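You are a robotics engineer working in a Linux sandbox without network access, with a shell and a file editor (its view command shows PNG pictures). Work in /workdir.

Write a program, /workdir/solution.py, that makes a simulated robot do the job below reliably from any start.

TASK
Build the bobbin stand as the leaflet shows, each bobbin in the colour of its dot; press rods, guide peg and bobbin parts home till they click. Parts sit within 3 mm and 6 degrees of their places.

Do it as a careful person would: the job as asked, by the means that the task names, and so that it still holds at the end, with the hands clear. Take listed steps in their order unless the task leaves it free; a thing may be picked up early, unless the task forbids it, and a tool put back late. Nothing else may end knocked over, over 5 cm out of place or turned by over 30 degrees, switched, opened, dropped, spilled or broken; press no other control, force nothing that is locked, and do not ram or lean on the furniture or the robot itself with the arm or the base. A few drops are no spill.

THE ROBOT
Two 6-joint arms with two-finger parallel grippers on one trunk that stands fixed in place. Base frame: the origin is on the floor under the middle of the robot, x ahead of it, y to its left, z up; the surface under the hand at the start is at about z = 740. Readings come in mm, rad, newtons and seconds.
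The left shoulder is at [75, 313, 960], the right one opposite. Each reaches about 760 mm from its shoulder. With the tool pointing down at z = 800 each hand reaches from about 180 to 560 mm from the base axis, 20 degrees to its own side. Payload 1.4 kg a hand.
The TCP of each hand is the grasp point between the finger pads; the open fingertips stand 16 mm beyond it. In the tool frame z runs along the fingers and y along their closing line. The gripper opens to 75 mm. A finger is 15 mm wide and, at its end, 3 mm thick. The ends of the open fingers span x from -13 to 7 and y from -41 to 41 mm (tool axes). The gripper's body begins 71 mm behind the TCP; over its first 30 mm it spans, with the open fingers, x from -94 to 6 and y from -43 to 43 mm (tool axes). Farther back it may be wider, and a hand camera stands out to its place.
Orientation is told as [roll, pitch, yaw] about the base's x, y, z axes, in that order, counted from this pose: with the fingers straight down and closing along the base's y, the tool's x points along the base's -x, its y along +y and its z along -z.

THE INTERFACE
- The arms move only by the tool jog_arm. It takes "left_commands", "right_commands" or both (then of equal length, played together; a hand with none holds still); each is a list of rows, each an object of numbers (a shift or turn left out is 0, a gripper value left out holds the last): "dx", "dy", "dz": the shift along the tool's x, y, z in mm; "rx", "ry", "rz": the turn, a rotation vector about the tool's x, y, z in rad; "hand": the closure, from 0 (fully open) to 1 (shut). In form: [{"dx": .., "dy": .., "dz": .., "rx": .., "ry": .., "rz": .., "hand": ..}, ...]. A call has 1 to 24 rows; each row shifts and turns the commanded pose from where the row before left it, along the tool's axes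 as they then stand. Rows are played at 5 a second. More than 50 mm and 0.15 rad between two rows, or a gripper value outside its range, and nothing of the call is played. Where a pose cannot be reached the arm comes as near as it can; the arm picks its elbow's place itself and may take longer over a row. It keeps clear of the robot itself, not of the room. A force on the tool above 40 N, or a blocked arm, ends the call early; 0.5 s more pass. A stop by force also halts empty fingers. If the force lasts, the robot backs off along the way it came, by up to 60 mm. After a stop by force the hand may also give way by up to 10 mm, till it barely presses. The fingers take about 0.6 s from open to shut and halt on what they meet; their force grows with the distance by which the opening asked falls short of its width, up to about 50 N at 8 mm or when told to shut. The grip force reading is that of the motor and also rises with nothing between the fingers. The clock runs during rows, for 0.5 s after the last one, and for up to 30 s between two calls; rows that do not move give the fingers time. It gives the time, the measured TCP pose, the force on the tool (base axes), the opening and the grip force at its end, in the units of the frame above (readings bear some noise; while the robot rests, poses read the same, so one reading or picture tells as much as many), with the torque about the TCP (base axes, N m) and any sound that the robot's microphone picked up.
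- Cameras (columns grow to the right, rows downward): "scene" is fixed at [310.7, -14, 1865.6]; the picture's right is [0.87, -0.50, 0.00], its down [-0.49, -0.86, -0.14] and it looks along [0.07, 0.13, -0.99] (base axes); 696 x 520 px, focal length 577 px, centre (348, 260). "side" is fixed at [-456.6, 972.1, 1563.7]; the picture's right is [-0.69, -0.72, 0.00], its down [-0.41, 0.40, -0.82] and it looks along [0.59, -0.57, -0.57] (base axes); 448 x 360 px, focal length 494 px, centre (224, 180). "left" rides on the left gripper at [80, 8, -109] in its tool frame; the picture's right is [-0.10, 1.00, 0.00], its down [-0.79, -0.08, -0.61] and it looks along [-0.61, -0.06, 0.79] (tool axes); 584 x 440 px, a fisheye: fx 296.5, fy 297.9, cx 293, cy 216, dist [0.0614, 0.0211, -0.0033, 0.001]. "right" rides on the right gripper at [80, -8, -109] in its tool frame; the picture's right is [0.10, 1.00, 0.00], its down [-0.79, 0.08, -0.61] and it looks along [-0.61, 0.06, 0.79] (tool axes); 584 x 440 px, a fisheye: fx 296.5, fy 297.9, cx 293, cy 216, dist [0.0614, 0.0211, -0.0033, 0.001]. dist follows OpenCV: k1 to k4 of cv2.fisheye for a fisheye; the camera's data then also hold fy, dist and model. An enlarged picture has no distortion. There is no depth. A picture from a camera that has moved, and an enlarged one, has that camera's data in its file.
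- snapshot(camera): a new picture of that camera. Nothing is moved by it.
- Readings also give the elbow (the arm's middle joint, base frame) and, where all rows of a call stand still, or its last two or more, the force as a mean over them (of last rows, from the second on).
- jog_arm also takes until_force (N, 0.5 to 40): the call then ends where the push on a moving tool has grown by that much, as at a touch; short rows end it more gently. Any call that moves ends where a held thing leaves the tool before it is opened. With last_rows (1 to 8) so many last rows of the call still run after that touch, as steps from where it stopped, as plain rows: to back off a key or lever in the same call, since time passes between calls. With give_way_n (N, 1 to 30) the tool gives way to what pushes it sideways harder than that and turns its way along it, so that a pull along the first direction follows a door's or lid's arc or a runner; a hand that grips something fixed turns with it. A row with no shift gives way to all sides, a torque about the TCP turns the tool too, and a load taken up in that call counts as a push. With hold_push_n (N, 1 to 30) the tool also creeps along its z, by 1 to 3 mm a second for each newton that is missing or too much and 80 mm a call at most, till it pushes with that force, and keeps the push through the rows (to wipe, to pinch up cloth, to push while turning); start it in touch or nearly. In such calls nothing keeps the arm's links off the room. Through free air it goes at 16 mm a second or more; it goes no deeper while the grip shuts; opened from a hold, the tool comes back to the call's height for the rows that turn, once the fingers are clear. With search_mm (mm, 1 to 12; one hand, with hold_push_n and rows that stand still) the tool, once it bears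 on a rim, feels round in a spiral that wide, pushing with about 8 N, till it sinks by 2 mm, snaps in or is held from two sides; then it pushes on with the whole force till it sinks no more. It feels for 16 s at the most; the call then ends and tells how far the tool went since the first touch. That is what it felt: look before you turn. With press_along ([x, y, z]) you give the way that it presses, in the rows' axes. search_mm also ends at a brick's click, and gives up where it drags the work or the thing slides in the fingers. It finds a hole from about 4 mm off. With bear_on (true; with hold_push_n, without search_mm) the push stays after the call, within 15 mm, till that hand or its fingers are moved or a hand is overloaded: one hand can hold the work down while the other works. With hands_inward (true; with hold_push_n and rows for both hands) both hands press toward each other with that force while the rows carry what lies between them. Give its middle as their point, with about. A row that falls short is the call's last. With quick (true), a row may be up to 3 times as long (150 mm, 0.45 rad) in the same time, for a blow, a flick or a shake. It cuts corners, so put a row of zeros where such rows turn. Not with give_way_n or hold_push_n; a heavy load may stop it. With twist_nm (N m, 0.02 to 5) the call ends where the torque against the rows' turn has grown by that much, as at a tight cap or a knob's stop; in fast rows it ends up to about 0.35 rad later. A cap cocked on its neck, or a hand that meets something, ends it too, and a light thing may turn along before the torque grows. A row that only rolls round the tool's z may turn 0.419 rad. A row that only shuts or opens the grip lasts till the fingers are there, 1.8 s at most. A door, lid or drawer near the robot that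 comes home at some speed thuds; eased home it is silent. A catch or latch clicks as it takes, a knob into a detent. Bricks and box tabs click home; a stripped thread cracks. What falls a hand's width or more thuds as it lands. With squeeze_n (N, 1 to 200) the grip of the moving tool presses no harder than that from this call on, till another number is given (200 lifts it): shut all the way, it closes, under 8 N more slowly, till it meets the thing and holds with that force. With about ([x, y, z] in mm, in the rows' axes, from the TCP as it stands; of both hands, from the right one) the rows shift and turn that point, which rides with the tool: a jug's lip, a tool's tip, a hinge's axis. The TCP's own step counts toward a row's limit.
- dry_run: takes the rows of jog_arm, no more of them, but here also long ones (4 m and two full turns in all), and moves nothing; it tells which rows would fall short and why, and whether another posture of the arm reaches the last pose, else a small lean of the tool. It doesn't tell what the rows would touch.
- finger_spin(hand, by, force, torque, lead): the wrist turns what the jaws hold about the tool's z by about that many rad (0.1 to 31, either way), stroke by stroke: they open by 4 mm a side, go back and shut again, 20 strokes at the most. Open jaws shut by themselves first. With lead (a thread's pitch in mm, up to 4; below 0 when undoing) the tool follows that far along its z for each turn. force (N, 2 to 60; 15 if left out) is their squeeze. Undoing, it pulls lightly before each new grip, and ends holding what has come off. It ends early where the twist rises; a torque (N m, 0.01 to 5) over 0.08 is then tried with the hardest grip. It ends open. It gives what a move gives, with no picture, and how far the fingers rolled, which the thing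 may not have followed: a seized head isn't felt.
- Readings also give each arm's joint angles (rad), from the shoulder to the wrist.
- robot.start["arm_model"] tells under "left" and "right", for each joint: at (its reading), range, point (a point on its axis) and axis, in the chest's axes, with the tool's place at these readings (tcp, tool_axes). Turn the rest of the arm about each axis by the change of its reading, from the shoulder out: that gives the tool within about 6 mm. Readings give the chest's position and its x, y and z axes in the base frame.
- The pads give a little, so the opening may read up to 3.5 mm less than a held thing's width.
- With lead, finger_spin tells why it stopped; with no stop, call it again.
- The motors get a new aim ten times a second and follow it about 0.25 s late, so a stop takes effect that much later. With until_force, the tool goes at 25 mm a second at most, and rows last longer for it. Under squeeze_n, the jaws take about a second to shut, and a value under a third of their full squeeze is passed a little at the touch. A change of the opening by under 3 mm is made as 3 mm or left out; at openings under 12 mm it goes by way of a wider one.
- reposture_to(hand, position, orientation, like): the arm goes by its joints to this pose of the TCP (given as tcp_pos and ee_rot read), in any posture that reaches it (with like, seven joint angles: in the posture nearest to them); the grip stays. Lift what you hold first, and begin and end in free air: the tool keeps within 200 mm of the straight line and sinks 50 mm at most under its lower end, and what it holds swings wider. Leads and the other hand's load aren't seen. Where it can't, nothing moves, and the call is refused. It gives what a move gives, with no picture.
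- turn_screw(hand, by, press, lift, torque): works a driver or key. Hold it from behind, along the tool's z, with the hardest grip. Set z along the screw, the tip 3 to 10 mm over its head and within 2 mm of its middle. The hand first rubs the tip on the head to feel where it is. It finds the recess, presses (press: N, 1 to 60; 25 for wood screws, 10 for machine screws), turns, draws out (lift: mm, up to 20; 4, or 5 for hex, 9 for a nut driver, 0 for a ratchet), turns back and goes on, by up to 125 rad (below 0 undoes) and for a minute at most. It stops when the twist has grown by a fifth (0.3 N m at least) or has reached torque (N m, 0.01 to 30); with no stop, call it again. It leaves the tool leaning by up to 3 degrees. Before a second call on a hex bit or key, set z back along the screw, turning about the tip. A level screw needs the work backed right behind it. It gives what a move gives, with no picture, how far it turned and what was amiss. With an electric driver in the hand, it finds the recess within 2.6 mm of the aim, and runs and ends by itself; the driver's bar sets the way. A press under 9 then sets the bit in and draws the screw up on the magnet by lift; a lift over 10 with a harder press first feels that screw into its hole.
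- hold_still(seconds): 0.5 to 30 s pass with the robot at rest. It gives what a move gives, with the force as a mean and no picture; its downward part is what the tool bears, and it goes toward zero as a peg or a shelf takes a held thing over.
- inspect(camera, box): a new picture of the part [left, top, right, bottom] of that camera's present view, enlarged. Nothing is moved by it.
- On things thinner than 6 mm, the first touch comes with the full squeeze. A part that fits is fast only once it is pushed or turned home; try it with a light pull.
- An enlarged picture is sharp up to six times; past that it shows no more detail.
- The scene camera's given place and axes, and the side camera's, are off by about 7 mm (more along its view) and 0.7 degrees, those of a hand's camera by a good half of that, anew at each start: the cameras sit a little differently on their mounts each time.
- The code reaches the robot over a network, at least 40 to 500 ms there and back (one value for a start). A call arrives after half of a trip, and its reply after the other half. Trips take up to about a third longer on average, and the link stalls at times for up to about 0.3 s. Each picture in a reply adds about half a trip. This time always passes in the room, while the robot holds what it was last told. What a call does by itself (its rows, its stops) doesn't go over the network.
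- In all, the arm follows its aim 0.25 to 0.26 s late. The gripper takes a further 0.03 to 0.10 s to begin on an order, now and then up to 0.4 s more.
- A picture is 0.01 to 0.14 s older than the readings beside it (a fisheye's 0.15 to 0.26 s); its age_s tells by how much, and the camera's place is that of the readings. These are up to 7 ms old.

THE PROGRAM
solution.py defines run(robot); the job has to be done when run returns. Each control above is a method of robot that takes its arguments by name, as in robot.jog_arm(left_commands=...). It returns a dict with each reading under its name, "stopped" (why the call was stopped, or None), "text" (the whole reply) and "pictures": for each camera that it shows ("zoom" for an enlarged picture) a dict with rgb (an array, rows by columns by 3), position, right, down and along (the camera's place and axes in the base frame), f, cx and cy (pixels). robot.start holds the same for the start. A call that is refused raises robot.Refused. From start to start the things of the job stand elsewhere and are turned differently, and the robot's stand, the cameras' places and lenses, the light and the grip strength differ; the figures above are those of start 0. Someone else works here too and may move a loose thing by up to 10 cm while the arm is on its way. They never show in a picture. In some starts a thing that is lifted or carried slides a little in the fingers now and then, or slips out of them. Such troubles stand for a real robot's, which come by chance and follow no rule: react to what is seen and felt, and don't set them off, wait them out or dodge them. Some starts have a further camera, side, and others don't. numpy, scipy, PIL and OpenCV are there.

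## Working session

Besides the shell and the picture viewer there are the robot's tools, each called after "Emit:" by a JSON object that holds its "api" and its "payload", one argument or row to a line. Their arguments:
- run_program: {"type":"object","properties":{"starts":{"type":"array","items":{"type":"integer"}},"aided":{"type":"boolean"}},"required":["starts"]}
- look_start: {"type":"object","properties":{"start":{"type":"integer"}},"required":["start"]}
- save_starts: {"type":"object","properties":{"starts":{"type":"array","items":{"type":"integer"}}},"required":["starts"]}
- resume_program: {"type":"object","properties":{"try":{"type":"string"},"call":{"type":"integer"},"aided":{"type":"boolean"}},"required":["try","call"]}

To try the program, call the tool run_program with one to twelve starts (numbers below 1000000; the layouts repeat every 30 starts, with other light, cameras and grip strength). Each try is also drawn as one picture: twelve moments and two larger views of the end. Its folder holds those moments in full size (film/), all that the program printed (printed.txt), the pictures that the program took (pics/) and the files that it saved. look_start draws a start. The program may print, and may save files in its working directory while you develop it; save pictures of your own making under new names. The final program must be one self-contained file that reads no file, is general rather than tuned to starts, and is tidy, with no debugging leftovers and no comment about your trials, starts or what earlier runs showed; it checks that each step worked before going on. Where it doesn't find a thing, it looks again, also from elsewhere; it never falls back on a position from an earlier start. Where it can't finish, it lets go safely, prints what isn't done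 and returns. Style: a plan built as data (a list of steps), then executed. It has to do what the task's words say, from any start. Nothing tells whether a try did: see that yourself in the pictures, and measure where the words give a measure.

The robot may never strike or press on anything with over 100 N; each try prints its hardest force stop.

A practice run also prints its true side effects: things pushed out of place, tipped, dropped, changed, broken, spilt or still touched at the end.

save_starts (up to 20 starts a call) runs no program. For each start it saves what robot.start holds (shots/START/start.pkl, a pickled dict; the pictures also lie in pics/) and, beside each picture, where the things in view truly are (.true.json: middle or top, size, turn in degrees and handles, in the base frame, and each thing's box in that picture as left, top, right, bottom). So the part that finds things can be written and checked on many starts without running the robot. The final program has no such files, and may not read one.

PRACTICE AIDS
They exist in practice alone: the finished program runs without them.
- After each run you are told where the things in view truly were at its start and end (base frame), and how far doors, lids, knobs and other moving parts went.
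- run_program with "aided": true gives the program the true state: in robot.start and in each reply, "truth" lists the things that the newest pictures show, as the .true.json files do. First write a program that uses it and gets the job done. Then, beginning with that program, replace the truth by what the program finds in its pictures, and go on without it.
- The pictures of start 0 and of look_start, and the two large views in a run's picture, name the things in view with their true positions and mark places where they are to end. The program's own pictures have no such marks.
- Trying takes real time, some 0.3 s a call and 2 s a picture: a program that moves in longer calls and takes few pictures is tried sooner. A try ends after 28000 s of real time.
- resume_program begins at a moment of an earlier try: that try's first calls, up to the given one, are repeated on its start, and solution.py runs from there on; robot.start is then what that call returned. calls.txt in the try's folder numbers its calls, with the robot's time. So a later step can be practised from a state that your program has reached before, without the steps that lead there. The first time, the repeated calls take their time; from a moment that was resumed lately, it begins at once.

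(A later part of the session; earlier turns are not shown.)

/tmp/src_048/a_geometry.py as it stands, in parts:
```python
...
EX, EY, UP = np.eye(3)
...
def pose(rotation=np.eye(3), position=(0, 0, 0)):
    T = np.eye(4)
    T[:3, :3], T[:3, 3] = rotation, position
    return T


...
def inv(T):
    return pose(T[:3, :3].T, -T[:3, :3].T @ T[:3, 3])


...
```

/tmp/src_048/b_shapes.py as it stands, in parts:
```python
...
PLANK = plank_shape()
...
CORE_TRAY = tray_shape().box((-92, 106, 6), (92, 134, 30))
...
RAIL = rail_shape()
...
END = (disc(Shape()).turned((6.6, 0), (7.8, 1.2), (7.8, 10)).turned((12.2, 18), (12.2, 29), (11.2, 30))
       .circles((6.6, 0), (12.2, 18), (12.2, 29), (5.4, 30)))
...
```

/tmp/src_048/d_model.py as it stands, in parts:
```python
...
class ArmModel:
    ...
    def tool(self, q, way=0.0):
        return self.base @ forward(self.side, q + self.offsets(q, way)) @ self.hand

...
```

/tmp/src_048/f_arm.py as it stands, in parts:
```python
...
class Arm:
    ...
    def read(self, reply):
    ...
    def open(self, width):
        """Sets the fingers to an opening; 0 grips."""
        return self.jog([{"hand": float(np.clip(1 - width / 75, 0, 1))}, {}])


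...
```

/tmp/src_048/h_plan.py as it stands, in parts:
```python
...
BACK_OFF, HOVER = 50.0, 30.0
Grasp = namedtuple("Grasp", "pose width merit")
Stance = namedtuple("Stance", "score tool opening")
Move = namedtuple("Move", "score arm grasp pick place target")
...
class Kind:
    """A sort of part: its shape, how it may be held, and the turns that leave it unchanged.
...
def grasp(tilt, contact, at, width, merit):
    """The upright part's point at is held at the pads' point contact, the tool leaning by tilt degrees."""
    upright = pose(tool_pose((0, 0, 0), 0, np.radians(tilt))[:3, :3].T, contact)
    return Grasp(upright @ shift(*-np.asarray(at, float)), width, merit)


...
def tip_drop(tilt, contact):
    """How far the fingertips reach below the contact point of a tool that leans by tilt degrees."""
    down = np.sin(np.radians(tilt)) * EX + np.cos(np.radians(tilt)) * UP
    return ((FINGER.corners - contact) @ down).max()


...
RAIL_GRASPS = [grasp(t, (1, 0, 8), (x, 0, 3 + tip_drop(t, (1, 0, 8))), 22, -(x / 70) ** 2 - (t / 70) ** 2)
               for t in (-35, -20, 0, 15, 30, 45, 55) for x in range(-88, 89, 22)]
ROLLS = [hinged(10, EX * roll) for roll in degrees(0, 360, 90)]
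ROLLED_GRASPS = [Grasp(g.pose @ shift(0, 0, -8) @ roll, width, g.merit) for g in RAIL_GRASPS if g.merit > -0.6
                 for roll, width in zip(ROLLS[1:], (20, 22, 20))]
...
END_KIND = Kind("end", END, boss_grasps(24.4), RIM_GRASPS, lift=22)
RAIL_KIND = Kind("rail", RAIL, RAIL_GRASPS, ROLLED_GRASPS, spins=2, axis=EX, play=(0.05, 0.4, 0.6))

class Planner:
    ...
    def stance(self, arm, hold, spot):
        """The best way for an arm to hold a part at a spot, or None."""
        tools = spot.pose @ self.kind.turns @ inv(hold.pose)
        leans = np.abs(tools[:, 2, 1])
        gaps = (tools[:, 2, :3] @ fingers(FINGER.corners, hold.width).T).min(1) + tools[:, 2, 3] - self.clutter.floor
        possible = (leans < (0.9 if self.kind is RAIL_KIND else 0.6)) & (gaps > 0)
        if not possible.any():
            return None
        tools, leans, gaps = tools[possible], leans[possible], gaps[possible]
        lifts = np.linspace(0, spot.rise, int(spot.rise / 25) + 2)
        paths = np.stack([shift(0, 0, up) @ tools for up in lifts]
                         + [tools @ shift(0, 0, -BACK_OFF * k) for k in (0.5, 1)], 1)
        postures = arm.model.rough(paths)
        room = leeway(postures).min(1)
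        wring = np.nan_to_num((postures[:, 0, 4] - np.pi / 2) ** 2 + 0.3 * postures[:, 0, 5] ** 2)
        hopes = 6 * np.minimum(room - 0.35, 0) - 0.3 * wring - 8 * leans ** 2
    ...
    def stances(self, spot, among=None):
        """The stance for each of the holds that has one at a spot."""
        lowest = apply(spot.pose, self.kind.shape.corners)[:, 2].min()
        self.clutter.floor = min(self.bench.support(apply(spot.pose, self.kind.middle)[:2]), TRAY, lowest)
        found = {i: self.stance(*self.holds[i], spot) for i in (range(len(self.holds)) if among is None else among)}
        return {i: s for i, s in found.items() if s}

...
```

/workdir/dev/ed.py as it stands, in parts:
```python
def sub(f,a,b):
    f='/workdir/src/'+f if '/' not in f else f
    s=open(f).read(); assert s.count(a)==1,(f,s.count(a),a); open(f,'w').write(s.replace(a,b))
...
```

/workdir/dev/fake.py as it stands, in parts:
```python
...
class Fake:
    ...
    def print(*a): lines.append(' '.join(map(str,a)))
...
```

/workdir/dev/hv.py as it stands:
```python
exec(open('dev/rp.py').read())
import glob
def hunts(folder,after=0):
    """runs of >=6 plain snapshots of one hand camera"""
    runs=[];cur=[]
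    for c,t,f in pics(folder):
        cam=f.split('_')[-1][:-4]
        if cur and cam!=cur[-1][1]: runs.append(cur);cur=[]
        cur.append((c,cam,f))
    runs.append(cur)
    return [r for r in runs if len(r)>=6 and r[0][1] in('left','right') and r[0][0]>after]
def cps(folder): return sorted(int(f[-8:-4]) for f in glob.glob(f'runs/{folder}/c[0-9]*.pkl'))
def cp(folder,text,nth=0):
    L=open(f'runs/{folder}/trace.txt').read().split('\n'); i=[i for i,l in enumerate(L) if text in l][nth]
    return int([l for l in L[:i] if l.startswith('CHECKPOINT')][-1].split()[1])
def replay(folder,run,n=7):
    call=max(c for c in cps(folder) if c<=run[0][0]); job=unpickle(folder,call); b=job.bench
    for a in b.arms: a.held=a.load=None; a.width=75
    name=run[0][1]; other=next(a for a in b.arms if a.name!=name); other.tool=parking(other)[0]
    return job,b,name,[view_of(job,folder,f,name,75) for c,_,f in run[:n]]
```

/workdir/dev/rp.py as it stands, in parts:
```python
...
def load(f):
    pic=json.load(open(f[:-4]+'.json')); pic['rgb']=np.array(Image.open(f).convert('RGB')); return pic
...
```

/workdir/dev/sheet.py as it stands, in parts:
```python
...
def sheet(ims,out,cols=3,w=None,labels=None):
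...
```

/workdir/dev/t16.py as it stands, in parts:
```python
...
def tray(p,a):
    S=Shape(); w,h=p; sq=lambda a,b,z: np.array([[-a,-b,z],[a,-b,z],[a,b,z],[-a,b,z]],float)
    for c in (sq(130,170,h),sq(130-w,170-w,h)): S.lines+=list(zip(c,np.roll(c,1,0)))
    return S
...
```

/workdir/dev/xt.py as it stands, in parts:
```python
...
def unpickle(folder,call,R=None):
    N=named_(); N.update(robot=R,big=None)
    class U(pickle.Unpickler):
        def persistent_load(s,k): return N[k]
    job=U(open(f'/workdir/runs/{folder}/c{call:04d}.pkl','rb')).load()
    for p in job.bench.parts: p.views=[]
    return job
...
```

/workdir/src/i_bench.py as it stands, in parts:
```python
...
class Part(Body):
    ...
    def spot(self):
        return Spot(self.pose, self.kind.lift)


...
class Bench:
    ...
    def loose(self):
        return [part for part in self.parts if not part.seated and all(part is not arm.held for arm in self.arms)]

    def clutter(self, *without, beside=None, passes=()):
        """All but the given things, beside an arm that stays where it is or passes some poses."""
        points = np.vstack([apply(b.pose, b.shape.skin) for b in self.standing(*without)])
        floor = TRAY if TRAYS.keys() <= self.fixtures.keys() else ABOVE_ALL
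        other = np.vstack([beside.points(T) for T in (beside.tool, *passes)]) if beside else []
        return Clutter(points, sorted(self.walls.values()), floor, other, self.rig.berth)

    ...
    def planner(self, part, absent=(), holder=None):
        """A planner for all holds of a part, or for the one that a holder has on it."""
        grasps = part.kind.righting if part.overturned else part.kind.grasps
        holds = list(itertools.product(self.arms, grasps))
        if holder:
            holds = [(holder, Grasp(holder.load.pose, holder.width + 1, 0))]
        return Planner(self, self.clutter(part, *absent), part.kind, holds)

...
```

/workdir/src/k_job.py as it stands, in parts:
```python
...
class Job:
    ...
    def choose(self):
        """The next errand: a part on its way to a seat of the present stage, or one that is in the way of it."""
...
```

```bash
cd /workdir && cat src/f_arm.py
```

```text
# ---------------------------------------------------------------------- arms

UNFIXED = np.eye(4)


class Trouble(Exception):
    """A step did not work out; it may be tried again."""


class Rig:
    """The robot with both arms, whose state follows every reply.

    The arms keep berth mm farther from each other than from things.
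    """

    def __init__(self, robot):
        self.robot, self.clicks, self.berth = robot, 0, 25.0
        self.arms = [Arm(self, name) for name in SIDES]
        self.note(robot.start)

    def note(self, reply):
        for arm in self.arms:
            arm.read(reply)
        self.clicks += any(word in str(reply.get("heard")) for word in ("snap", "click"))
        self.time = reply["time"]
        self.reply = reply  #dev
        if reply.get("heard") or reply.get("stopped"): trace("!!", reply["time"], reply.get("heard"), reply["stopped"])  #dev
        return reply

    def call(self, tool, **arguments):
        try:
            return self.note(getattr(self.robot, tool)(**arguments))
        except self.robot.Refused as refusal:
            raise Trouble(f"{tool} was refused: {refusal}")

    def lens(self, name):
        view = View(self.robot.start["pictures"][name])
        view.mat = mat_tone(view)
        return view

    def look(self, name, lens, points=None):
        """A new view through the named camera's lens, enlarged on the points if there are any."""
        if points is None:
            picture = self.robot.snapshot(camera=name)["pictures"][name]
        else:
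            pixels = lens.project(points)
            half = np.minimum(max(np.ptp(pixels, axis=0).max() / 2 + 12, 50), lens.size / 2)
            middle = np.clip((pixels.min(0) + pixels.max(0)) / 2, half, lens.size - half)
            box = [int(v) for v in (*(middle - half), *(middle + half))]
            picture = self.robot.inspect(camera=name, box=box)["pictures"]["zoom"]
        return View(picture, lens.camera, [arm.body() for arm in self.arms], lens.mat)


class Arm:
    """An arm and its camera. tool is the tool's true pose, with what the last look found amiss (fix) put right.

    The robot aims at the posture wish + lead, where lead makes up for the joints' friction.
    """

    def __init__(self, rig, name):
        self.rig, self.name, self.side = rig, name, SIDES[name]
        self.q, self.way, self.fix = None, 0.0, UNFIXED
        self.held = self.load = None
        self.lens = rig.lens(name)
        self.model = ArmModel(self.side, inv(self.told(rig.robot.start)) @ self.lens.camera)

    def told(self, reply):
        turn = Rotation.from_euler("xyz", reply[f"{self.name}_ee_rot"]).as_matrix()
        return pose(turn @ FINGERS_DOWN, reply[f"{self.name}_tcp_pos"])

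    def read(self, reply):
        q = joints(self.side, self.told(reply))
        if np.isnan(q).any():
            q = np.delete(reply[f"{self.name}_joint angles"], 2)
        before, self.q, self.width = self.q, q, reply[f"{self.name}_grip_width"]
        self.force = np.array(reply.get(f"{self.name}_mean force", reply[f"{self.name}_ft_force"]))  #dev
        if before is None:
            self.rebase(np.zeros(6))
        else:
            self.way = np.clip(self.way + (q[0] - before[0]) / 0.0015, -1, 1)
            self.update()

    def update(self, fix=None):
        self.fix = self.fix if fix is None else fix
        flex = self.model.sag * STIFFNESS * (self.wish + self.lead - self.q)
        self.tool = self.fix @ self.model.tool(self.q - flex, self.way)

    @property
    def other(self):
        return self.rig.arms[self is self.rig.arms[0]]

    def body(self):
        return Body(gripper_shape(round(self.width)), self.tool)

    def bulk(self):
        """The arm's links and what the hand holds, as bodies."""
        links = [Body(Shape().hull((axis[:, None] + BALL).reshape(-1, 3)), np.eye(4))
                 for axis in self.model.links(self.q)]
        return links + ([Body(self.load.shape, self.tool @ self.load.pose)] if self.load else [])

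    def points(self, T):
        """Points all over the arm and its load with the tool at T, for the other arm to keep away from."""
        hand = [PALM.skin[::6], fingers(FINGER.skin[::3], self.width)]
        if self.load:
            hand.append(apply(self.load.pose, self.load.shape.skin[::6]))
        links = np.vstack(self.model.links(np.nan_to_num(self.model.rough(T))))
        return np.r_[apply(T, np.vstack(hand)), (links[:, None] + BALL).reshape(-1, 3)]

    def look(self, points=None):
        self.lens.camera = self.tool @ self.model.mount
        return self.rig.look(self.name, self.lens, points)

    def rebase(self, lead):
        """Takes the posture that the arm has for the one that it was sent to."""
        self.wish, self.lead, self.trim = self.q, lead, np.zeros(6)
        self.update()

    def jog(self, rows, **options):
        reply = self.rig.call("jog_arm", **{f"{self.name}_commands": rows}, **options)
        if reply["stopped"]:
            self.rebase(np.zeros(6))
        return reply

    def play(self, postures, rest=0, **options):
        """Moves through postures and rests for some rows. A row that falls short leaves the aim somewhere along it."""
        postures = np.array([*postures, *[postures[-1]] * rest]) + self.trim
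        for first in range(0, len(postures), 24):
            wishes, leads = [self.wish, *postures[first:first + 24]], [self.lead]
            for change in np.diff(wishes, axis=0):
                leads.append(np.clip(leads[-1] + 1.5 * change, -FRICTION, FRICTION))
            aims = [forward(self.side, q) for q in np.add(wishes, leads)]
            steps = [untwist(inv(A) @ B).round(6).tolist() for A, B in zip(aims, aims[1:])]
            reply = self.jog([dict(zip(("dx", "dy", "dz", "rx", "ry", "rz"), step)) for step in steps], **options)
            if reply["stopped"]:
                break
            shortfall = "".join(str(reply[key]) for key in reply if "reach" in key)
            row = int(re.findall(r"\d+", shortfall + " 1")[0])
            self.wish = np.mean(wishes[row - 1:row + 1], 0) if shortfall else wishes[-1]
            self.lead = leads[row if shortfall else -1]
            self.update()
            if shortfall:
                trace("SHORT", shortfall, self.tool[:3, 3], self.other.tool[:3, 3], self.q)  #dev
                self.rig.berth = min(self.rig.berth + 15 * ("other arm" in shortfall), 80)
                raise Trouble(f"the {self.name} arm fell short")
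        return reply

    def posture(self, T):
        q = self.model.readings(inv(self.fix) @ T, self.way)
        if leeway(q) < -0.15:
            raise Trouble(f"the {self.name} arm cannot reach there")
        return q

    def follow(self, path, speed=40):
        """Goes through free air along a list of postures, starting and ending gently."""
        fine = np.vstack([between(self.side, a, b, speed / 4, speed / 1400) for a, b in zip(path, path[1:])])
        marks, last, self.fix = [0], len(fine) - 1, UNFIXED
        while marks[-1] < last:
            marks.append(marks[-1] + int(np.clip(min(marks[-1] + 2, (last - marks[-1]) / 2), 1, 4)))
        self.rebase(self.lead)
        check(self.play(fine[marks], rest=1))
        trace("  followed", (1000 * (self.wish - self.q)).round())  #dev
        self.rebase(self.lead)

    def straight(self, *tools, step=15, rest=0, **options):
        """Moves the tool along straight lines through the given poses."""
        postures = []
        for A, B in zip((self.fix @ self.model.tool(self.wish - self.trim, self.way), *tools), tools):
            change = untwist(inv(A) @ B)
            count = int(max(norm(change[:3]) / step, norm(change[3:]) / 0.08)) + 1
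            postures += [self.posture(blend(A, B, (i + 1) / count)) for i in range(count)]
        return self.play(postures, rest, **options)

    def settle(self, T, mm, points=np.zeros((1, 3)), tries=6):
        """Goes to the pose T and corrects the aim until points that ride with the tool are in place.

        Corrections that did not help, as when the tool touches something, are taken back.
        """
        trials = []
        for _ in range(tries):
            check(self.straight(T))
            miss = inv(self.tool) @ T
            off = norm(apply(miss, points) - points, axis=1).max()
            trace("settle", deg(untwist(miss)), off)  #dev
            if off < mm and norm(untwist(miss)[3:]) < 0.015 * mm:
                return
            trials.append((off, self.trim))
            self.trim = np.clip(self.trim + 0.4 * (self.posture(T) - self.q), -0.02, 0.02)
        if off > 0.8 * trials[0][0]:
            self.trim = trials[0][1]
        if off > mm + 3:
            raise Trouble(f"something is in the way of the {self.name} hand")

    def push(self, T, point, *forces):
        """Holds the pose T while a point of the tool exerts one force after another."""
        q, aims = self.posture(T), [self.wish - self.trim]
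        for force in np.array(forces) @ T[:3, :3] @ forward(self.side, q)[:3, :3].T:
            aims += [*between(self.side, aims[-1], self.model.strained(q, point, force), 8, 0.04)]
            aims.append(aims[-1])
        return self.play(aims[1:], rest=1)

    def open(self, width):
        """Sets the fingers to an opening; 0 grips."""
        return self.jog([{"hand": float(np.clip(1 - width / 75, 0, 1))}, {}])


def check(reply):
    if reply["stopped"]:
        raise Trouble(f"a move was stopped: {reply['stopped']}")
```

```bash
cd /workdir && cat > dev/t90.py <<'EOF'
exec(open('dev/hv.py').read())
import cv2
sys.path.insert(0,'dev'); from sheet import sheet
fs=sorted(glob.glob('runs/048_start159/v11[4-9]*')+glob.glob('runs/048_start159/v120*'))
print(fs)
sheet([cv2.imread(f) for f in fs[:6]],'/tmp/s.png',3)
EOF
python dev/t90.py
```

```text
['runs/048_start159/v114_examine.jpg', 'runs/048_start159/v115_sharpen.jpg', 'runs/048_start159/v116_sharpen.jpg', 'runs/048_start159/v117_survey.jpg', 'runs/048_start159/v118_examine.jpg', 'runs/048_start159/v119_sharpen.jpg', 'runs/048_start159/v120_sharpen.jpg']
```

View /tmp/s.png

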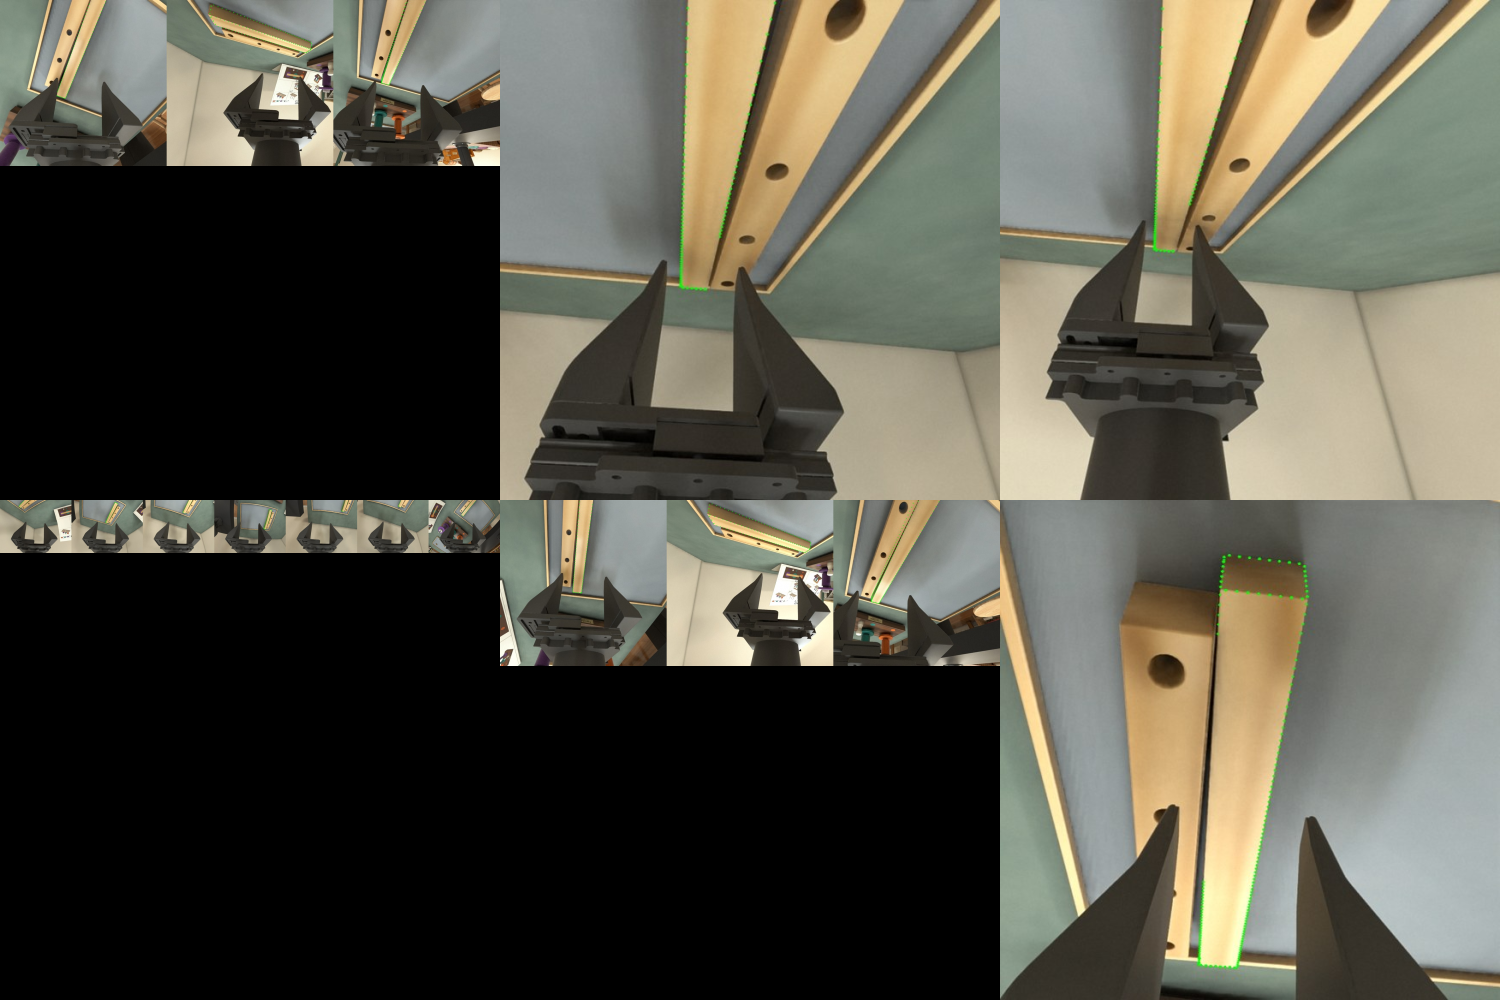

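```bash
cd /workdir && sed -n 1,94p src/b_shapes.py; cat src/hh_lies.py
```

```text
# -------------------------------------------------------------------- shapes

class Shape:
    """A solid made of convex pieces, with the edges that a camera can see of it."""

    def __init__(self):
        self.pieces, self.rings, self.lines, self.flanks, self.creases = [], [], [], [], []

    def hull(self, corners):
        corners = np.asarray(corners, float)
        bounds = np.r_[np.c_[np.eye(3), -corners.max(0)], np.c_[-np.eye(3), corners.min(0)]]
        self.pieces.append((np.unique(np.r_[ConvexHull(corners).equations, bounds].round(6), axis=0), corners))
        return self

    def box(self, low, high, edges=True):
        corners = np.array(list(itertools.product(*zip(low, high))), float)
        if edges:
            self.lines += [(a, b) for a, b in itertools.combinations(corners, 2) if (a != b).sum() == 1]
        return self.hull(corners)

    def frame(self, x, y, z):
        corners = np.array([(-x, -y, z), (x, -y, z), (x, y, z), (-x, y, z)], float)
        self.lines += list(zip(corners, np.roll(corners, 1, 0)))
        return self

    def turned(self, *profile):
        """Adds a convex piece of revolution about z, given by (radius, height) from below."""
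        self.flanks += list(zip(profile, profile[1:]))
        self.creases += list(zip(profile, profile[1:], profile[2:]))
        return self.hull(np.vstack([circle((0, 0, z), r, 20)[0] for r, z in profile]))

    def circles(self, *rings, at=(0, 0)):
        self.rings += [(np.array([*at, z], float), r) for r, z in rings]
        return self

    def edges(self, eye, step):
        """Points and tangents along all edges and along the outline as seen from eye."""
        found = [circle(c, r, max(12, int(2 * np.pi * r / step))) for c, r in self.rings]
        for below, (r, z), above in self.creases:
            if not any(c[2] == z and radius == r for c, radius in self.rings):
                points, tangents = circle(UP * z, r, max(12, int(2 * np.pi * r / step)))
                out, up = points[:, :2] @ eye[:2] / r - r, eye[2] - z
                turning = np.prod([out * (z1 - z) - up * (r1 - r) for r1, z1 in (below, above)], 0) > 0
                found.append((points[turning], tangents[turning]))
        lines = list(self.lines)
        for (r0, z0), (r1, z1) in self.flanks:
            cosine = (r0 + (r1 - r0) / (z1 - z0) * (eye[2] - z0)) / max(norm(eye[:2]), 1e-6)
            if abs(cosine) < 1 and z1 - z0 > 1.5:
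                for a in heading(eye) + np.arccos(cosine) * np.array([-1, 1]):
                    lines.append([np.array([r * np.cos(a), r * np.sin(a), z]) for r, z in ((r0, z0), (r1, z1))])
        for a, b in lines:
            n = max(2, int(norm(b - a) / step))
            found.append((a + np.outer((np.arange(n) + 0.5) / n, b - a), np.tile(unit(b - a), (n, 1))))
        return tuple(np.vstack(part) for part in zip(*found))

    def hides(self, eye, points, grow=0.0):
        """Which of the points lie behind the solid as seen from eye."""
        hidden = np.zeros(len(points), bool)
        rays = points - eye
        for planes, _ in self.pieces:
            outside, slope = planes[:, :3] @ eye + planes[:, 3] - grow, rays @ planes[:, :3].T
            meet = -outside / np.where(np.abs(slope) < 1e-9, 1e-9, slope)
            enter = np.where(slope < 0, meet, 0).max(1)
            hidden |= enter < np.minimum(np.where(slope < 0, 1, meet).min(1), 1)
        return hidden

    def gap(self, points, enough):
        """A lower bound of the distance to the nearest of the points, or enough if that is less."""
        for planes, corners in self.pieces:
            near = points[((points > corners.min(0) - enough) & (points < corners.max(0) + enough)).all(1)]
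            if len(near):
                enough = min(enough, (near @ planes[:, :3].T + planes[:, 3]).max(1).min())
        return enough

    def corners(self):
        return np.vstack([corners for _, corners in self.pieces])

    def skin(self):
        """Points all over the surface, a few millimetres apart."""
        step = np.clip(np.ptp(self.corners, axis=0).max() / 50, 4, 7)
        points = []
        for _, corners in self.pieces:
            for face in corners[ConvexHull(corners).simplices]:
                n = int(norm(face - np.roll(face, 1, 0), axis=1).max() / (0.6 * step)) + 1
                shares = np.array([(i, j, n - i - j) for i in range(n + 1) for j in range(n + 1 - i)]) / n
                points.append(shares @ face)
        points = np.vstack(points)
        return points[np.unique(np.floor(points / step + 0.5), axis=0, return_index=True)[1]]




# ------------------------------------------------------ how loose parts rest

Lie = namedtuple("Lie", "pose yaws template")
ON_SIDE = pose(rot(EY * np.pi / 2))
HUB, DISC_FACE, AROUND_DISC = ring(8.5, n=8), ring(24), ring(37)
LIES = {
    WHORL_KIND: [Lie(np.eye(4), [0],
                     [(None, 762, DISC_FACE, 1), (None, 762, AROUND_DISC, -0.8), ("white", 774, HUB, -0.7)])],
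    END_KIND: [Lie(np.eye(4), [0],
                   [(None, 762, DISC_FACE, 0.75), (None, 762, AROUND_DISC, -0.8), ("white", 774, HUB, 0.35)])],
    CORE_KIND: [Lie(np.eye(4), [0], [(None, 805, ring(12.5), 1), (None, 805, ring(26), -1)]),
                Lie(shift(-35, 0, 16.5) @ ON_SIDE, degrees(0, 180, 7.5),
                    [(None, 762, np.r_[patch(22, 11, 5, 3), patch(31, 6, 2, 2)], 1),
                     (None, 762, border(41, 23, 6, 3), -1)])],
    PEG_KIND: [Lie(shift(-30, 0, 9) @ ON_SIDE, degrees(0, 360, 10),
                   [("ivory", 756,
                     np.r_[patch(4, 5, 2, 2, (-11, 0)), patch(3, 5, 2, 2, (23, 0)), patch(6, 2, 3, 2, (6, 0))], 1),
                    ("ivory", 756, border(31, 15, 7, 2, (5, 0)), -1)])],
    RAIL_KIND: [Lie(np.eye(4), degrees(0, 180, 2),
                    [("beech", 762, patch(101, 7, 14, 2), 1), ("beech", 762, patch(95, 20, 10, 2), -0.6),
                     ("beech", 762, patch(113, 5, 2, 2), -0.4)])],
    ROD_KIND: [Lie(shift(-74, 0, 4) @ ON_SIDE, degrees(0, 180, 2),
                   [("steel", 748, patch(70, 1.5, 14, 2), 1), ("steel", 748, border(84, 12, 10, 1), -1)])]}


def raised(lie, up):
    return Lie(shift(0, 0, up) @ lie.pose, lie.yaws,
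               [(what, height + up, *rest) for what, height, *rest in lie.template])


# How a part may also come to lie after a fall: a disc on its rim, the peg or a rod on an end,
# a long part across other things.
ON_RIM = Lie(shift(-DISC_MIDDLE, 0, 30) @ ON_SIDE, degrees(0, 180, 10),
             [(None, 774, patch(1, 22, 2, 7), 1), (None, 774, border(27, 40, 4, 4), -1)])
PEG_ON_END = Lie(np.eye(4), [0], [("ivory", 792, ring(5), 1), ("ivory", 792, ring(19), -1)])
ROD_ON_END = Lie(np.eye(4), [0], [("steel", 891, ring(1.5), 0.65), ("steel", 891, ring(12), -1)])
ODD_LIES = {WHORL_KIND: [ON_RIM], END_KIND: [ON_RIM], PEG_KIND: [PEG_ON_END], CORE_KIND: [],
            ROD_KIND: [ROD_ON_END, raised(*LIES[ROD_KIND], 26)],
            RAIL_KIND: [raised(*LIES[RAIL_KIND], up) for up in (13, 26)]}

# Other ways in which a part may lie when, from above, it seems to lie in the first one.
TUMBLED = [hinged(DISC_MIDDLE, (x, y, 0)) @ hinged(DISC_MIDDLE, EX * flip)
           for flip in (0, np.pi) for x, y in [(0, 0), *ring(0.45, n=6)]]
VARIANTS = {
    WHORL_KIND: TUMBLED, END_KIND: TUMBLED, CORE_KIND: [np.eye(4)],
    RAIL_KIND: [shift(along, 0, 0) @ roll for along in (0, -13, 13, -26, 26) for roll in ROLLS],
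    PEG_KIND: [shift(0, 0, along) @ hinged(37, EX * flip) for along in (0, -12, 12) for flip in (0, np.pi)],
    ROD_KIND: [np.eye(4),
               *(hinged(74 + 74 * np.sign(pitch), EY * pitch) for pitch in (-0.3, -0.18, -0.07, 0.07, 0.18, 0.3))]}


def poised(kind, turn, heights):
    """Ways to hold a part with any turn, its lowest point at some heights over the table."""
    at = pose(turn) @ shift(*-kind.middle)
    return [Lie(shift(0, 0, up - apply(at, kind.shape.corners)[:, 2].min()) @ at, degrees(0, 360, 40), None)
            for up in heights]


def righting(kind, at):
    """Ways to let go of an overturned part, leaning so far that it tips over the right way.

    The rail has to bear on its edge for that. A disc that cannot be leant so far is only moved.
    """
    if kind is RAIL_KIND:
        return poised(kind, rot(EX * (angle(at[:3, 2], UP) - 1.05)), [-4])
    upside_down = poised(kind, rot(EY * np.pi), [0])[0]._replace(yaws=[0])
    return [*poised(kind, rot(EY * np.radians(72)), (2, 10, 18, 26, 34)), upside_down]
```

```bash
cd /workdir && grep -n "===\|TROUBLE" runs/048_start169/trace.txt | head -12 | cut -c1-160; sed -n 236,250p runs/048_start169/trace.txt | cut -c1-200; awk '$1>=178 && $1<=192' runs/048_start169/calls.txt | cut -c1-220; cat > dev/t91.py <<'EOF'
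exec(open('dev/hv.py').read())
job=unpickle('048_start169',184); b=job.bench
st,part,m=job.errand
np.set_printoptions(precision=2,suppress=True)
print(part, m.arm.name, 'target',m.target.pose, m.target.force)
print('pick',m.pick.tool,'place',m.place.tool,'grasp',m.grasp.pose,'load',m.arm.load.pose)
print('plank',b.plank.pose[:3,3], {k:v.pose[:3,3] for k,v in b.fixtures.items()})
job=unpickle('048_start169',190); b=job.bench
for p in b.parts:
    if p.kind.name=='rod': print(p.pose[:3,3],p.pose[:3,2],p.seated,p.lost)
EOF
python dev/t91.py
```

```text
165:=== guide peg right -0.95 -10 -10 rest 170.7
191:=== guide peg left -0.94 -28 62 seat 206.8
243:=== rod right -1.32 55 55 seat 305.3
438:=== rod right -1.29 56 55 seat 597.3
581:=== rod right -0.58 46 45 seat 866.0
742:TROUBLE the rod is not to be found
854:TROUBLE the rod is not to be found
971:TROUBLE the rod is not to be found
1072:TROUBLE the rod is not to be found
1185:TROUBLE the rod is not to be found
1297:TROUBLE the rod is not to be found
1405:TROUBLE the rod is not to be found
!! 295.6 snap None
  bear 16 0.0 [-1.27 -3.2  -1.6 ] [ 1.32  0.   14.48] True
  bear 8 0.0 [-0.7  -2.2  -0.61] [0.86 0.8  6.26] True
  bear 2.0 0.0 [-0.7  -0.78  0.3 ] [ 2.27  0.17 -1.42] True
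CHECKPOINT 166 cpu 37
plank 1.0 210
  plank moved by 0.09
=== rod right -1.32 55 55 seat 305.3
  followed [ 2.  8. -8. -5.  2.  1.]
round 0.95 63 [ 2.15 -0.37 -0.06]
  neighbour rod 0.95 40
  neighbour rod 1.0 57
  neighbour rail 1.0 74
sharpen rod 0.98 0.98 117 [-1.11 -0.   -0.23 -0.01  0.    0.  ]
   pic 14
178 325.7 s jog_arm
179 326.7 s jog_arm
180 328.2 s jog_arm
181 331.6 s jog_arm
182 331.9 s inspect
183 332.5 s snapshot
184 333.9 s inspect
185 338.8 s jog_arm
186 343.6 s jog_arm
187 348.0 s jog_arm
188 349.4 s jog_arm
189 350.7 s jog_arm
190 352.5 s jog_arm
191 352.8 s snapshot
192 354.4 s jog_arm
rod right target [[  0.29   0.96   0.   539.97]
 [ -0.96   0.29  -0.   174.38]
 [ -0.    -0.     1.   752.  ]
 [  0.     0.     0.     1.  ]] 32
pick [[  -0.54    0.28    0.79  652.06]
 [   0.16    0.96   -0.23 -212.2 ]
 [  -0.82    0.     -0.57  809.01]
 [   0.      0.      0.      1.  ]] place [[ -0.23  -0.92   0.32 538.67]
 [ -0.53   0.4    0.75 171.37]
 [ -0.82   0.    -0.57 814.29]
 [  0.     0.     0.     1.  ]] grasp [[-0.57  0.   -0.82 49.15]
 [ 0.    1.    0.    0.  ]
 [ 0.82  0.   -0.57 38.41]
 [ 0.    0.    0.    1.  ]] load [[-0.72 -0.01 -0.7  46.76]
 [ 0.    1.   -0.02  2.4 ]
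 [ 0.7  -0.01 -0.72 42.78]
 [ 0.    0.    0.    1.  ]]
plank [549.91  85.49 770.  ] {'stand': array([ 25.81, -14.56,   0.  ]), 'leaflet': array([779.,  82., 740.]), 'left': array([488.22, 420.32, 741.45]), 'right': array([ 518.39, -255.87,  741.29])}
[311.02 -12.36 743.46] [-0.15  0.03  0.99] False True
[ 642.09 -260.96  747.35] [-0.01  0.    1.  ] False False
[ 628.59 -309.51  745.91] [-0.01  0.    1.  ] False False
```

```bash
cd /workdir && for s in 150 152 154 157 160 161 162 164 165 166; do echo "-- $s: $(grep -c === runs/048_start$s/trace.txt) errands; $(grep TROUBLE runs/048_start$s/trace.txt | cut -c9-70 | tr '\n' ';')"; done; grep -n "===\|TROUBLE\|^!!\|^grip\|^examine" runs/048_start157/trace.txt | head -32 | cut -c1-170
```

```text
-- 150: 16 errands; the orange end is not where it was;
-- 152: 16 errands; 
-- 154: 16 errands; 
-- 157: 22 errands; the guide peg lies otherwise than it seemed;the grip on the guide peg is 0 mm wide;the guide peg lies otherwise than it seemed;the grip on the guide peg is 0 mm wide;a move was stopped: stopped in row 10 (right hand): the held t;something is in the way of the left hand;there is no room to press the rail;
-- 160: 18 errands; a move was stopped: stopped in row 5 (right hand): the held th;a move was stopped: stopped in row 7 (left hand): the held thi;the teal whorl is not where it was;a move was stopped: stopped in row 5 (right hand): the held th;
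-- 161: 16 errands; 
-- 162: 14 errands; the guide peg is not to be seen in the fingers;the rail is not where it was;
-- 164: 19 errands; a move was stopped: stopped in row 13 (right hand): the held t;the purple core is not where it was;something is in the way of the left hand;
-- 165: 18 errands; 
-- 166: 17 errands; a move was stopped: stopped in row 11 (right hand): the held t;the teal end is not where it was;
171:examine guide peg [0.87 0.25 0.18 0.21 0.23 0.18] [-13.33   1.92   2.64   1.68   9.77   0.11] [-0.97 -0.24 -0.06]
176:=== guide peg right -5.35 19 15 rest 200.5
186:TROUBLE the guide peg lies otherwise than it seemed
189:=== guide peg right -6.88 33 -60 seat 214.2
209:grip 0.0 [-0.26  0.46  0.37]
210:TROUBLE the grip on the guide peg is 0 mm wide
251:examine guide peg [0.88 0.48 0.14 0.2  0.25 0.18] [-6.26  0.82  0.13 -0.16  1.4  -0.  ] [-0.96 -0.26 -0.07]
253:=== guide peg right -8.08 20 15 rest 295.9
263:TROUBLE the guide peg lies otherwise than it seemed
266:=== guide peg right -8.49 33 -60 seat 309.4
286:grip 0.0 [0.14 0.4  0.82]
287:TROUBLE the grip on the guide peg is 0 mm wide
329:examine guide peg [0.84 0.44 0.18 0.16 0.23 0.29] [-4.47  1.29  0.03  0.24  0.63 -0.  ] [-0.95 -0.29 -0.08]
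331:=== guide peg right -8.71 20 15 rest 391.8
352:grip 16.9 [0.34 0.88 1.14]
360:=== guide peg right -0.95 -35 55 seat 437.6
373:grip 16.9 [0.4  0.06 0.01]
402:!! 529.0 snap None
409:=== rod right -0.54 55 55 seat 540.8
423:grip 7.0 [-0.8  -0.17  0.4 ]
449:!! 616.6 snap None
456:=== rod right -0.52 55 55 seat 627.3
474:grip 7.0 [-0.17 -0.1   0.1 ]
479:!! 661.2 thud stopped in row 10 (right hand): the held thing left the tool; the commanded pose is now the measured one
480:TROUBLE a move was stopped: stopped in row 10 (right hand): the held thing left the tool; the commanded pose is now the measured one
571:examine rod [0.99 0.11 0.5  0.99 0.99 0.98 0.15] [-0.18  0.01 -1.56  0.04  0.06  0.  ] [-0. -0.  1.]
573:=== rod right -0.61 25 25 seat 724.0
591:grip 7.0 [-0.02  0.19  0.66]
617:!! 798.0 snap None
623:=== rod left -4.3 -28 62 seat 805.6
645:TROUBLE something is in the way of the left hand
700:examine rod [0.54 0.48 0.75 0.73 0.74 0.71 0.49] [-8.76  1.74  2.04 -0.31 -0.07 -0.04] [-0.86  0.5   0.  ]
```

```bash
cd /workdir && sed -n 171,210p runs/048_start157/trace.txt | cut -c1-170; sed -n 623,646p runs/048_start157/trace.txt | cut -c1-170; cat > dev/t90.py <<'EOF'
exec(open('dev/hv.py').read())
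import cv2
sys.path.insert(0,'dev'); from sheet import sheet
import sys
fs=[glob.glob(f'runs/{sys.argv[1]}/v{int(n):03d}*')[0] for n in sys.argv[2:]]
print(fs)
sheet([cv2.imread(f) for f in fs],'/tmp/s.png',3)
EOF
python dev/t90.py 048_start157 4 5 6 7 8 10
```

```text
examine guide peg [0.87 0.25 0.18 0.21 0.23 0.18] [-13.33   1.92   2.64   1.68   9.77   0.11] [-0.97 -0.24 -0.06]
   pic 3
CHECKPOINT 97 cpu 25
plank 0.99 222
  plank moved by 0.06
=== guide peg right -5.35 19 15 rest 200.5
  followed [ 0.  6.  3. -0.  0.  4.]
round 0.91 43 [-0.47 -0.32 -0.98]
  neighbour rod 0.9 90
  neighbour rod 0.94 80
  neighbour rod 0.8 44
  neighbour teal core 0.0 0.0
  neighbour rail 0.0 0.0
sharpen guide peg 0.88 0.9 139 [ 0.43  0.04  0.14  0.07 -0.09  0.  ]
   pic 4
TROUBLE the guide peg lies otherwise than it seemed
plank 0.98 222
  plank moved by 0.04
=== guide peg right -6.88 33 -60 seat 214.2
  followed [-2. -4. -0.  3. -3.  1.]
round 0.9 31 [ 0.29  1.01 -0.67]
  neighbour rod 0.92 26
  neighbour rod 0.93 56
  neighbour rod 0.67 52
  neighbour teal core 0.79 87
  neighbour rail 0.98 121
sharpen guide peg 0.93 0.53 249 [ 0.5  -0.13  1.51 -0.27  0.06 -0.  ]
   pic 5
settle [-1.02  0.35  0.48 -0.27  0.06 -0.16] 1.18
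sharpen guide peg 0.87 0.84 345 [-0.77 -0.56 -0.1   0.01  0.04  0.  ]
   pic 6
settle [-1.65  1.45  0.97 -0.36 -0.07  0.06] 2.4
settle [-0.53  1.81  1.24 -0.43  0.09 -0.14] 2.26
settle [ 0.5   0.34 -0.38 -0.18 -0.21 -0.06] 0.71
settle [ 3.33 -0.96  1.56  0.09  0.33 -0.31] 3.8
settle [ 2.94  0.29  0.51  0.06  0.42 -0.19] 3.0
settle [ 2.68  0.26  0.38 -0.03  0.65 -0.42] 2.71
settle [ 2.9   0.29  0.49  0.02  0.65 -0.34] 2.95
grip 0.0 [-0.26  0.46  0.37]
TROUBLE the grip on the guide peg is 0 mm wide
=== rod left -4.3 -28 62 seat 805.6
  followed [ 3. -3.  8. -5. -2.  3.]
  followed [ 5. 11. -4.  6.  3.  1.]
round 0.73 33 [-1.35  0.31 -0.34]
  neighbour teal core 0.77 39
  neighbour purple core 0.83 59
  neighbour rail 0.86 162
sharpen rod 0.84 0.83 117 [ 3.29 -2.42  0.32  0.18 -1.35 -0.  ]
   pic 40
settle [ 1.56  1.54 -0.71 -0.36 -0.22 -0.24] 2.3
settle [ 0.19  0.39  0.17 -0.25 -0.24 -0.24] 0.46
sharpen rod 0.87 0.81 231 [-0.61 -0.98 -0.1  -0.04  1.17 -0.  ]
   pic 41
settle [ 1.26  0.56 -1.59 -0.48  0.05 -0.22] 2.11
settle [ 0.95  0.4  -2.15 -0.03 -0.27 -0.19] 2.38
settle [ 0.73  1.63 -1.94 -0.16 -0.28 -0.28] 2.64
settle [-1.59 -0.63  1.74 -0.2  -0.13  0.16] 2.44
settle [-0.8   0.6   0.73  0.03  0.03  0.24] 1.23
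settle [-0.89 -2.32  4.4   0.41 -0.09  0.26] 5.05
settle [-1.15 -2.77  3.88  0.46 -0.24  0.34] 4.9
settle [-2.08 -3.95  4.03  0.04 -0.29  0.12] 6.01
settle [-2.66 -4.26  3.84  0.47 -0.64  0.29] 6.32
TROUBLE something is in the way of the left hand
plank 0.98 200
['runs/048_start157/v004_sharpen.jpg', 'runs/048_start157/v005_sharpen.jpg', 'runs/048_start157/v006_sharpen.jpg', 'runs/048_start157/v007_survey.jpg', 'runs/048_start157/v008_examine.jpg', 'runs/048_start157/v010_sharpen.jpg']
```

View /tmp/s.png

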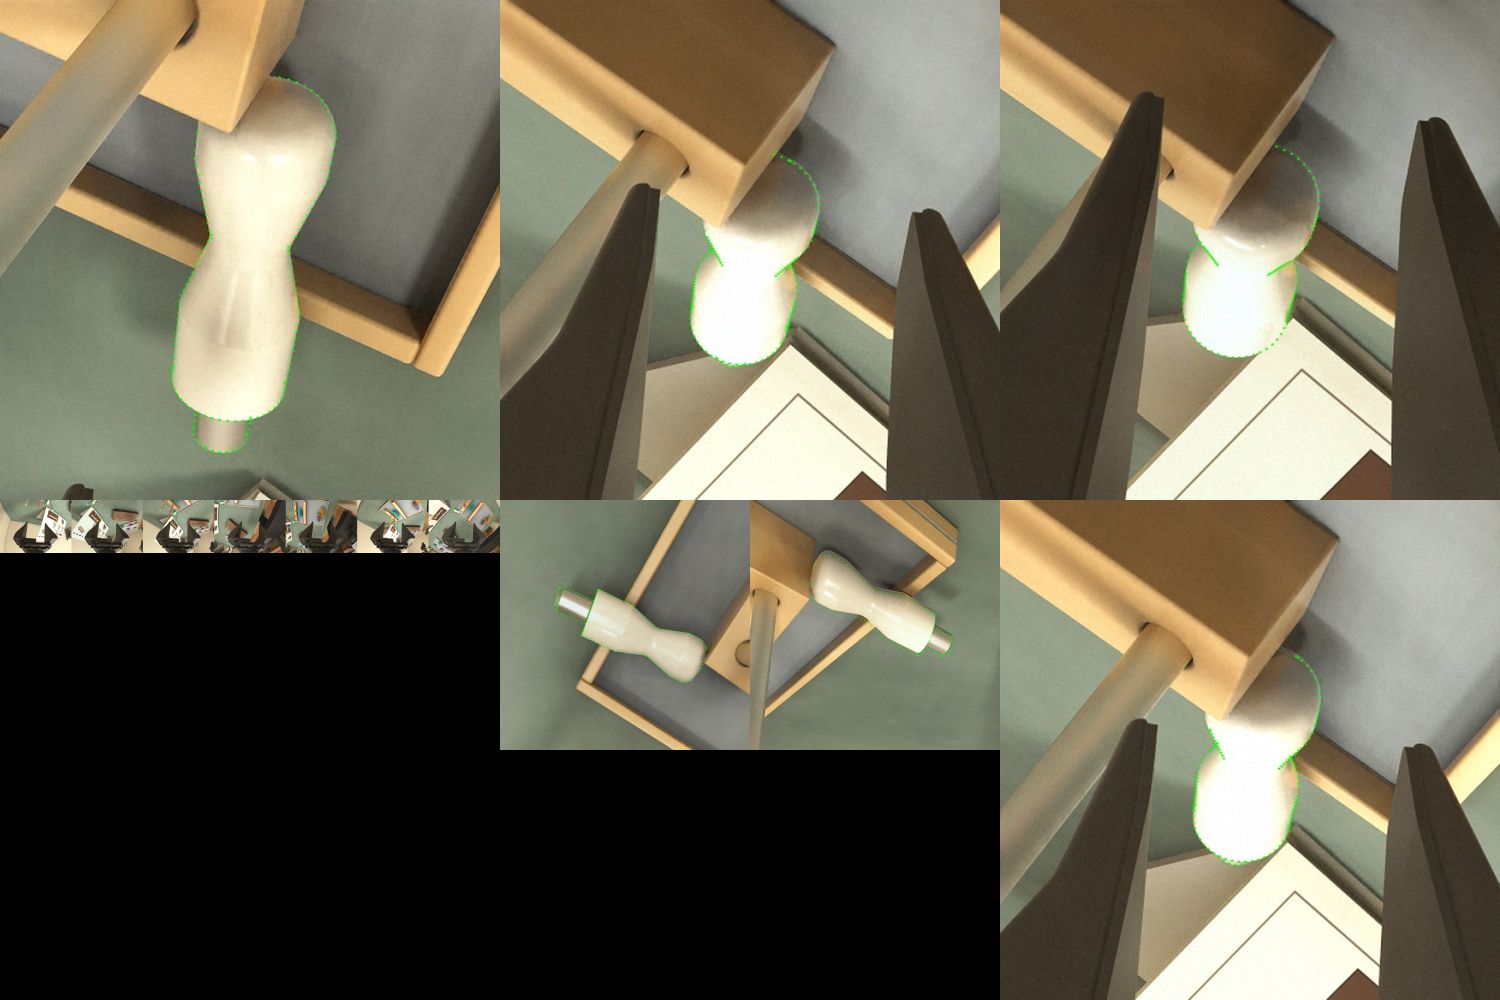

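```bash
cd /workdir
cat > /tmp/e1.py <<'EOF'
exec(open('dev/ed.py').read())
sub('src/b_shapes.py','step = np.clip(np.ptp(self.corners, axis=0).max() / 50, 4, 7)','step = 4 if np.ptp(self.corners, axis=0).max() < 400 else 7')
sub('src/h_plan.py','''Grasp = namedtuple("Grasp", "pose width merit")
''','''# A grasp that is not firm will do to move a part, but not to seat it.
Grasp = namedtuple("Grasp", "pose width merit firm", defaults=(True,))
''')
sub('src/h_plan.py','''ROLLS = [hinged''','''MAKESHIFTS = [grasp(t, (1, 0, 10), (x, 0, up + tip_drop(t, (1, 0, 10))), 22, -2.5 - up / 9)._replace(firm=False)
              for t in (-35, -20, 0, 20, 45) for x in (-103, -99, 0, 99, 103) for up in (3, 9) if x or up > 3]
ROLLS = [hinged''')
sub('src/h_plan.py','RAIL_KIND = Kind("rail", RAIL, RAIL_GRASPS, ROLLED_GRASPS, spins=2, axis=EX, play=(0.05, 0.4, 0.6))','RAIL_KIND = Kind("rail", RAIL, RAIL_GRASPS + MAKESHIFTS, ROLLED_GRASPS, spins=2, axis=EX, play=(0.05, 0.4, 0.6))')
sub('src/h_plan.py','''        if not possible.any():
''','''        if not possible.any() or spot.force and not hold.firm:
''')
EOF
python /tmp/e1.py && cat dev/ed.py && ./build.py dev/xt.py && cat > dev/t92.py <<'EOF'
exec(open('dev/hv.py').read())
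import time
np.set_printoptions(precision=2,suppress=True)
for call in cps('048_start159')[-1:]:
    job=unpickle('048_start159',call); b=job.bench
    part=next(p for p in b.loose()); tray=b.fixtures['right']; tray.shape=CORE_TRAY; b.plank.shape=PLANK
    print(call, part.kind is RAIL_KIND, 'rail in tray',(inv(tray.pose)@part.pose)[:3])
    t=time.time(); pl=b.planner(part); st=pl.stances(part.spot); print(len(st),time.time()-t, len(pl.clutter.points))
    for i,s in st.items():
        arm,g=pl.holds[i]; print(arm.name,g.firm,round(g.merit,2),round(s.score,2),s.opening,(inv(part.pose)@s.tool)[:3,3],'tilt',s.tool[:3,2])
    t=time.time(); step,p,m=job.choose(); print(m.arm.name,m.score,m.grasp.firm,m.target.pose[:3,3],m.target.force,time.time()-t)
EOF
python dev/t92.py
```

```text
def sub(f,a,b):
    f='/workdir/src/'+f if '/' not in f else f
    s=open(f).read(); assert s.count(a)==1,(f,s.count(a),a); open(f,'w').write(s.replace(a,b))
def block(f,first,upto,new):
    f='/workdir/src/'+f; s=open(f).read(); a=s.index(first); b=s.index(upto,a+1) if upto else len(s); open(f,'w').write(s[:a]+new+s[b:])
2576 lines
909 True rail in tray [[-1.    0.02  0.   -3.24]
 [-0.02 -1.   -0.   94.04]
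 [ 0.   -0.    1.    4.35]]
8 2.229853391647339 45168
right False -2.83 -0.38 46 [100.  -0.  19.] tilt [ 0.  0. -1.]
right False -3.5 -0.38 46 [100.   0.  25.] tilt [ 0.  0. -1.]
right False -2.83 -0.15 46 [104.  -0.  19.] tilt [ 0.  0. -1.]
right False -3.5 -0.14 46 [104.   0.  25.] tilt [ 0.  0. -1.]
right False -3.5 -2.47 46 [105.48  -0.    26.43] tilt [ 0.04 -0.34 -0.94]
right False -3.5 -1.66 46 [96.52  0.   26.43] tilt [-0.03  0.34 -0.94]
right False -2.83 -0.94 46 [100.52  -0.    20.43] tilt [-0.03  0.34 -0.94]
right False -3.5 -0.41 46 [100.52  -0.    26.43] tilt [-0.03  0.34 -0.94]
right -5.025835768229991 False [380. 130. 740.] 0 5.372283458709717
```

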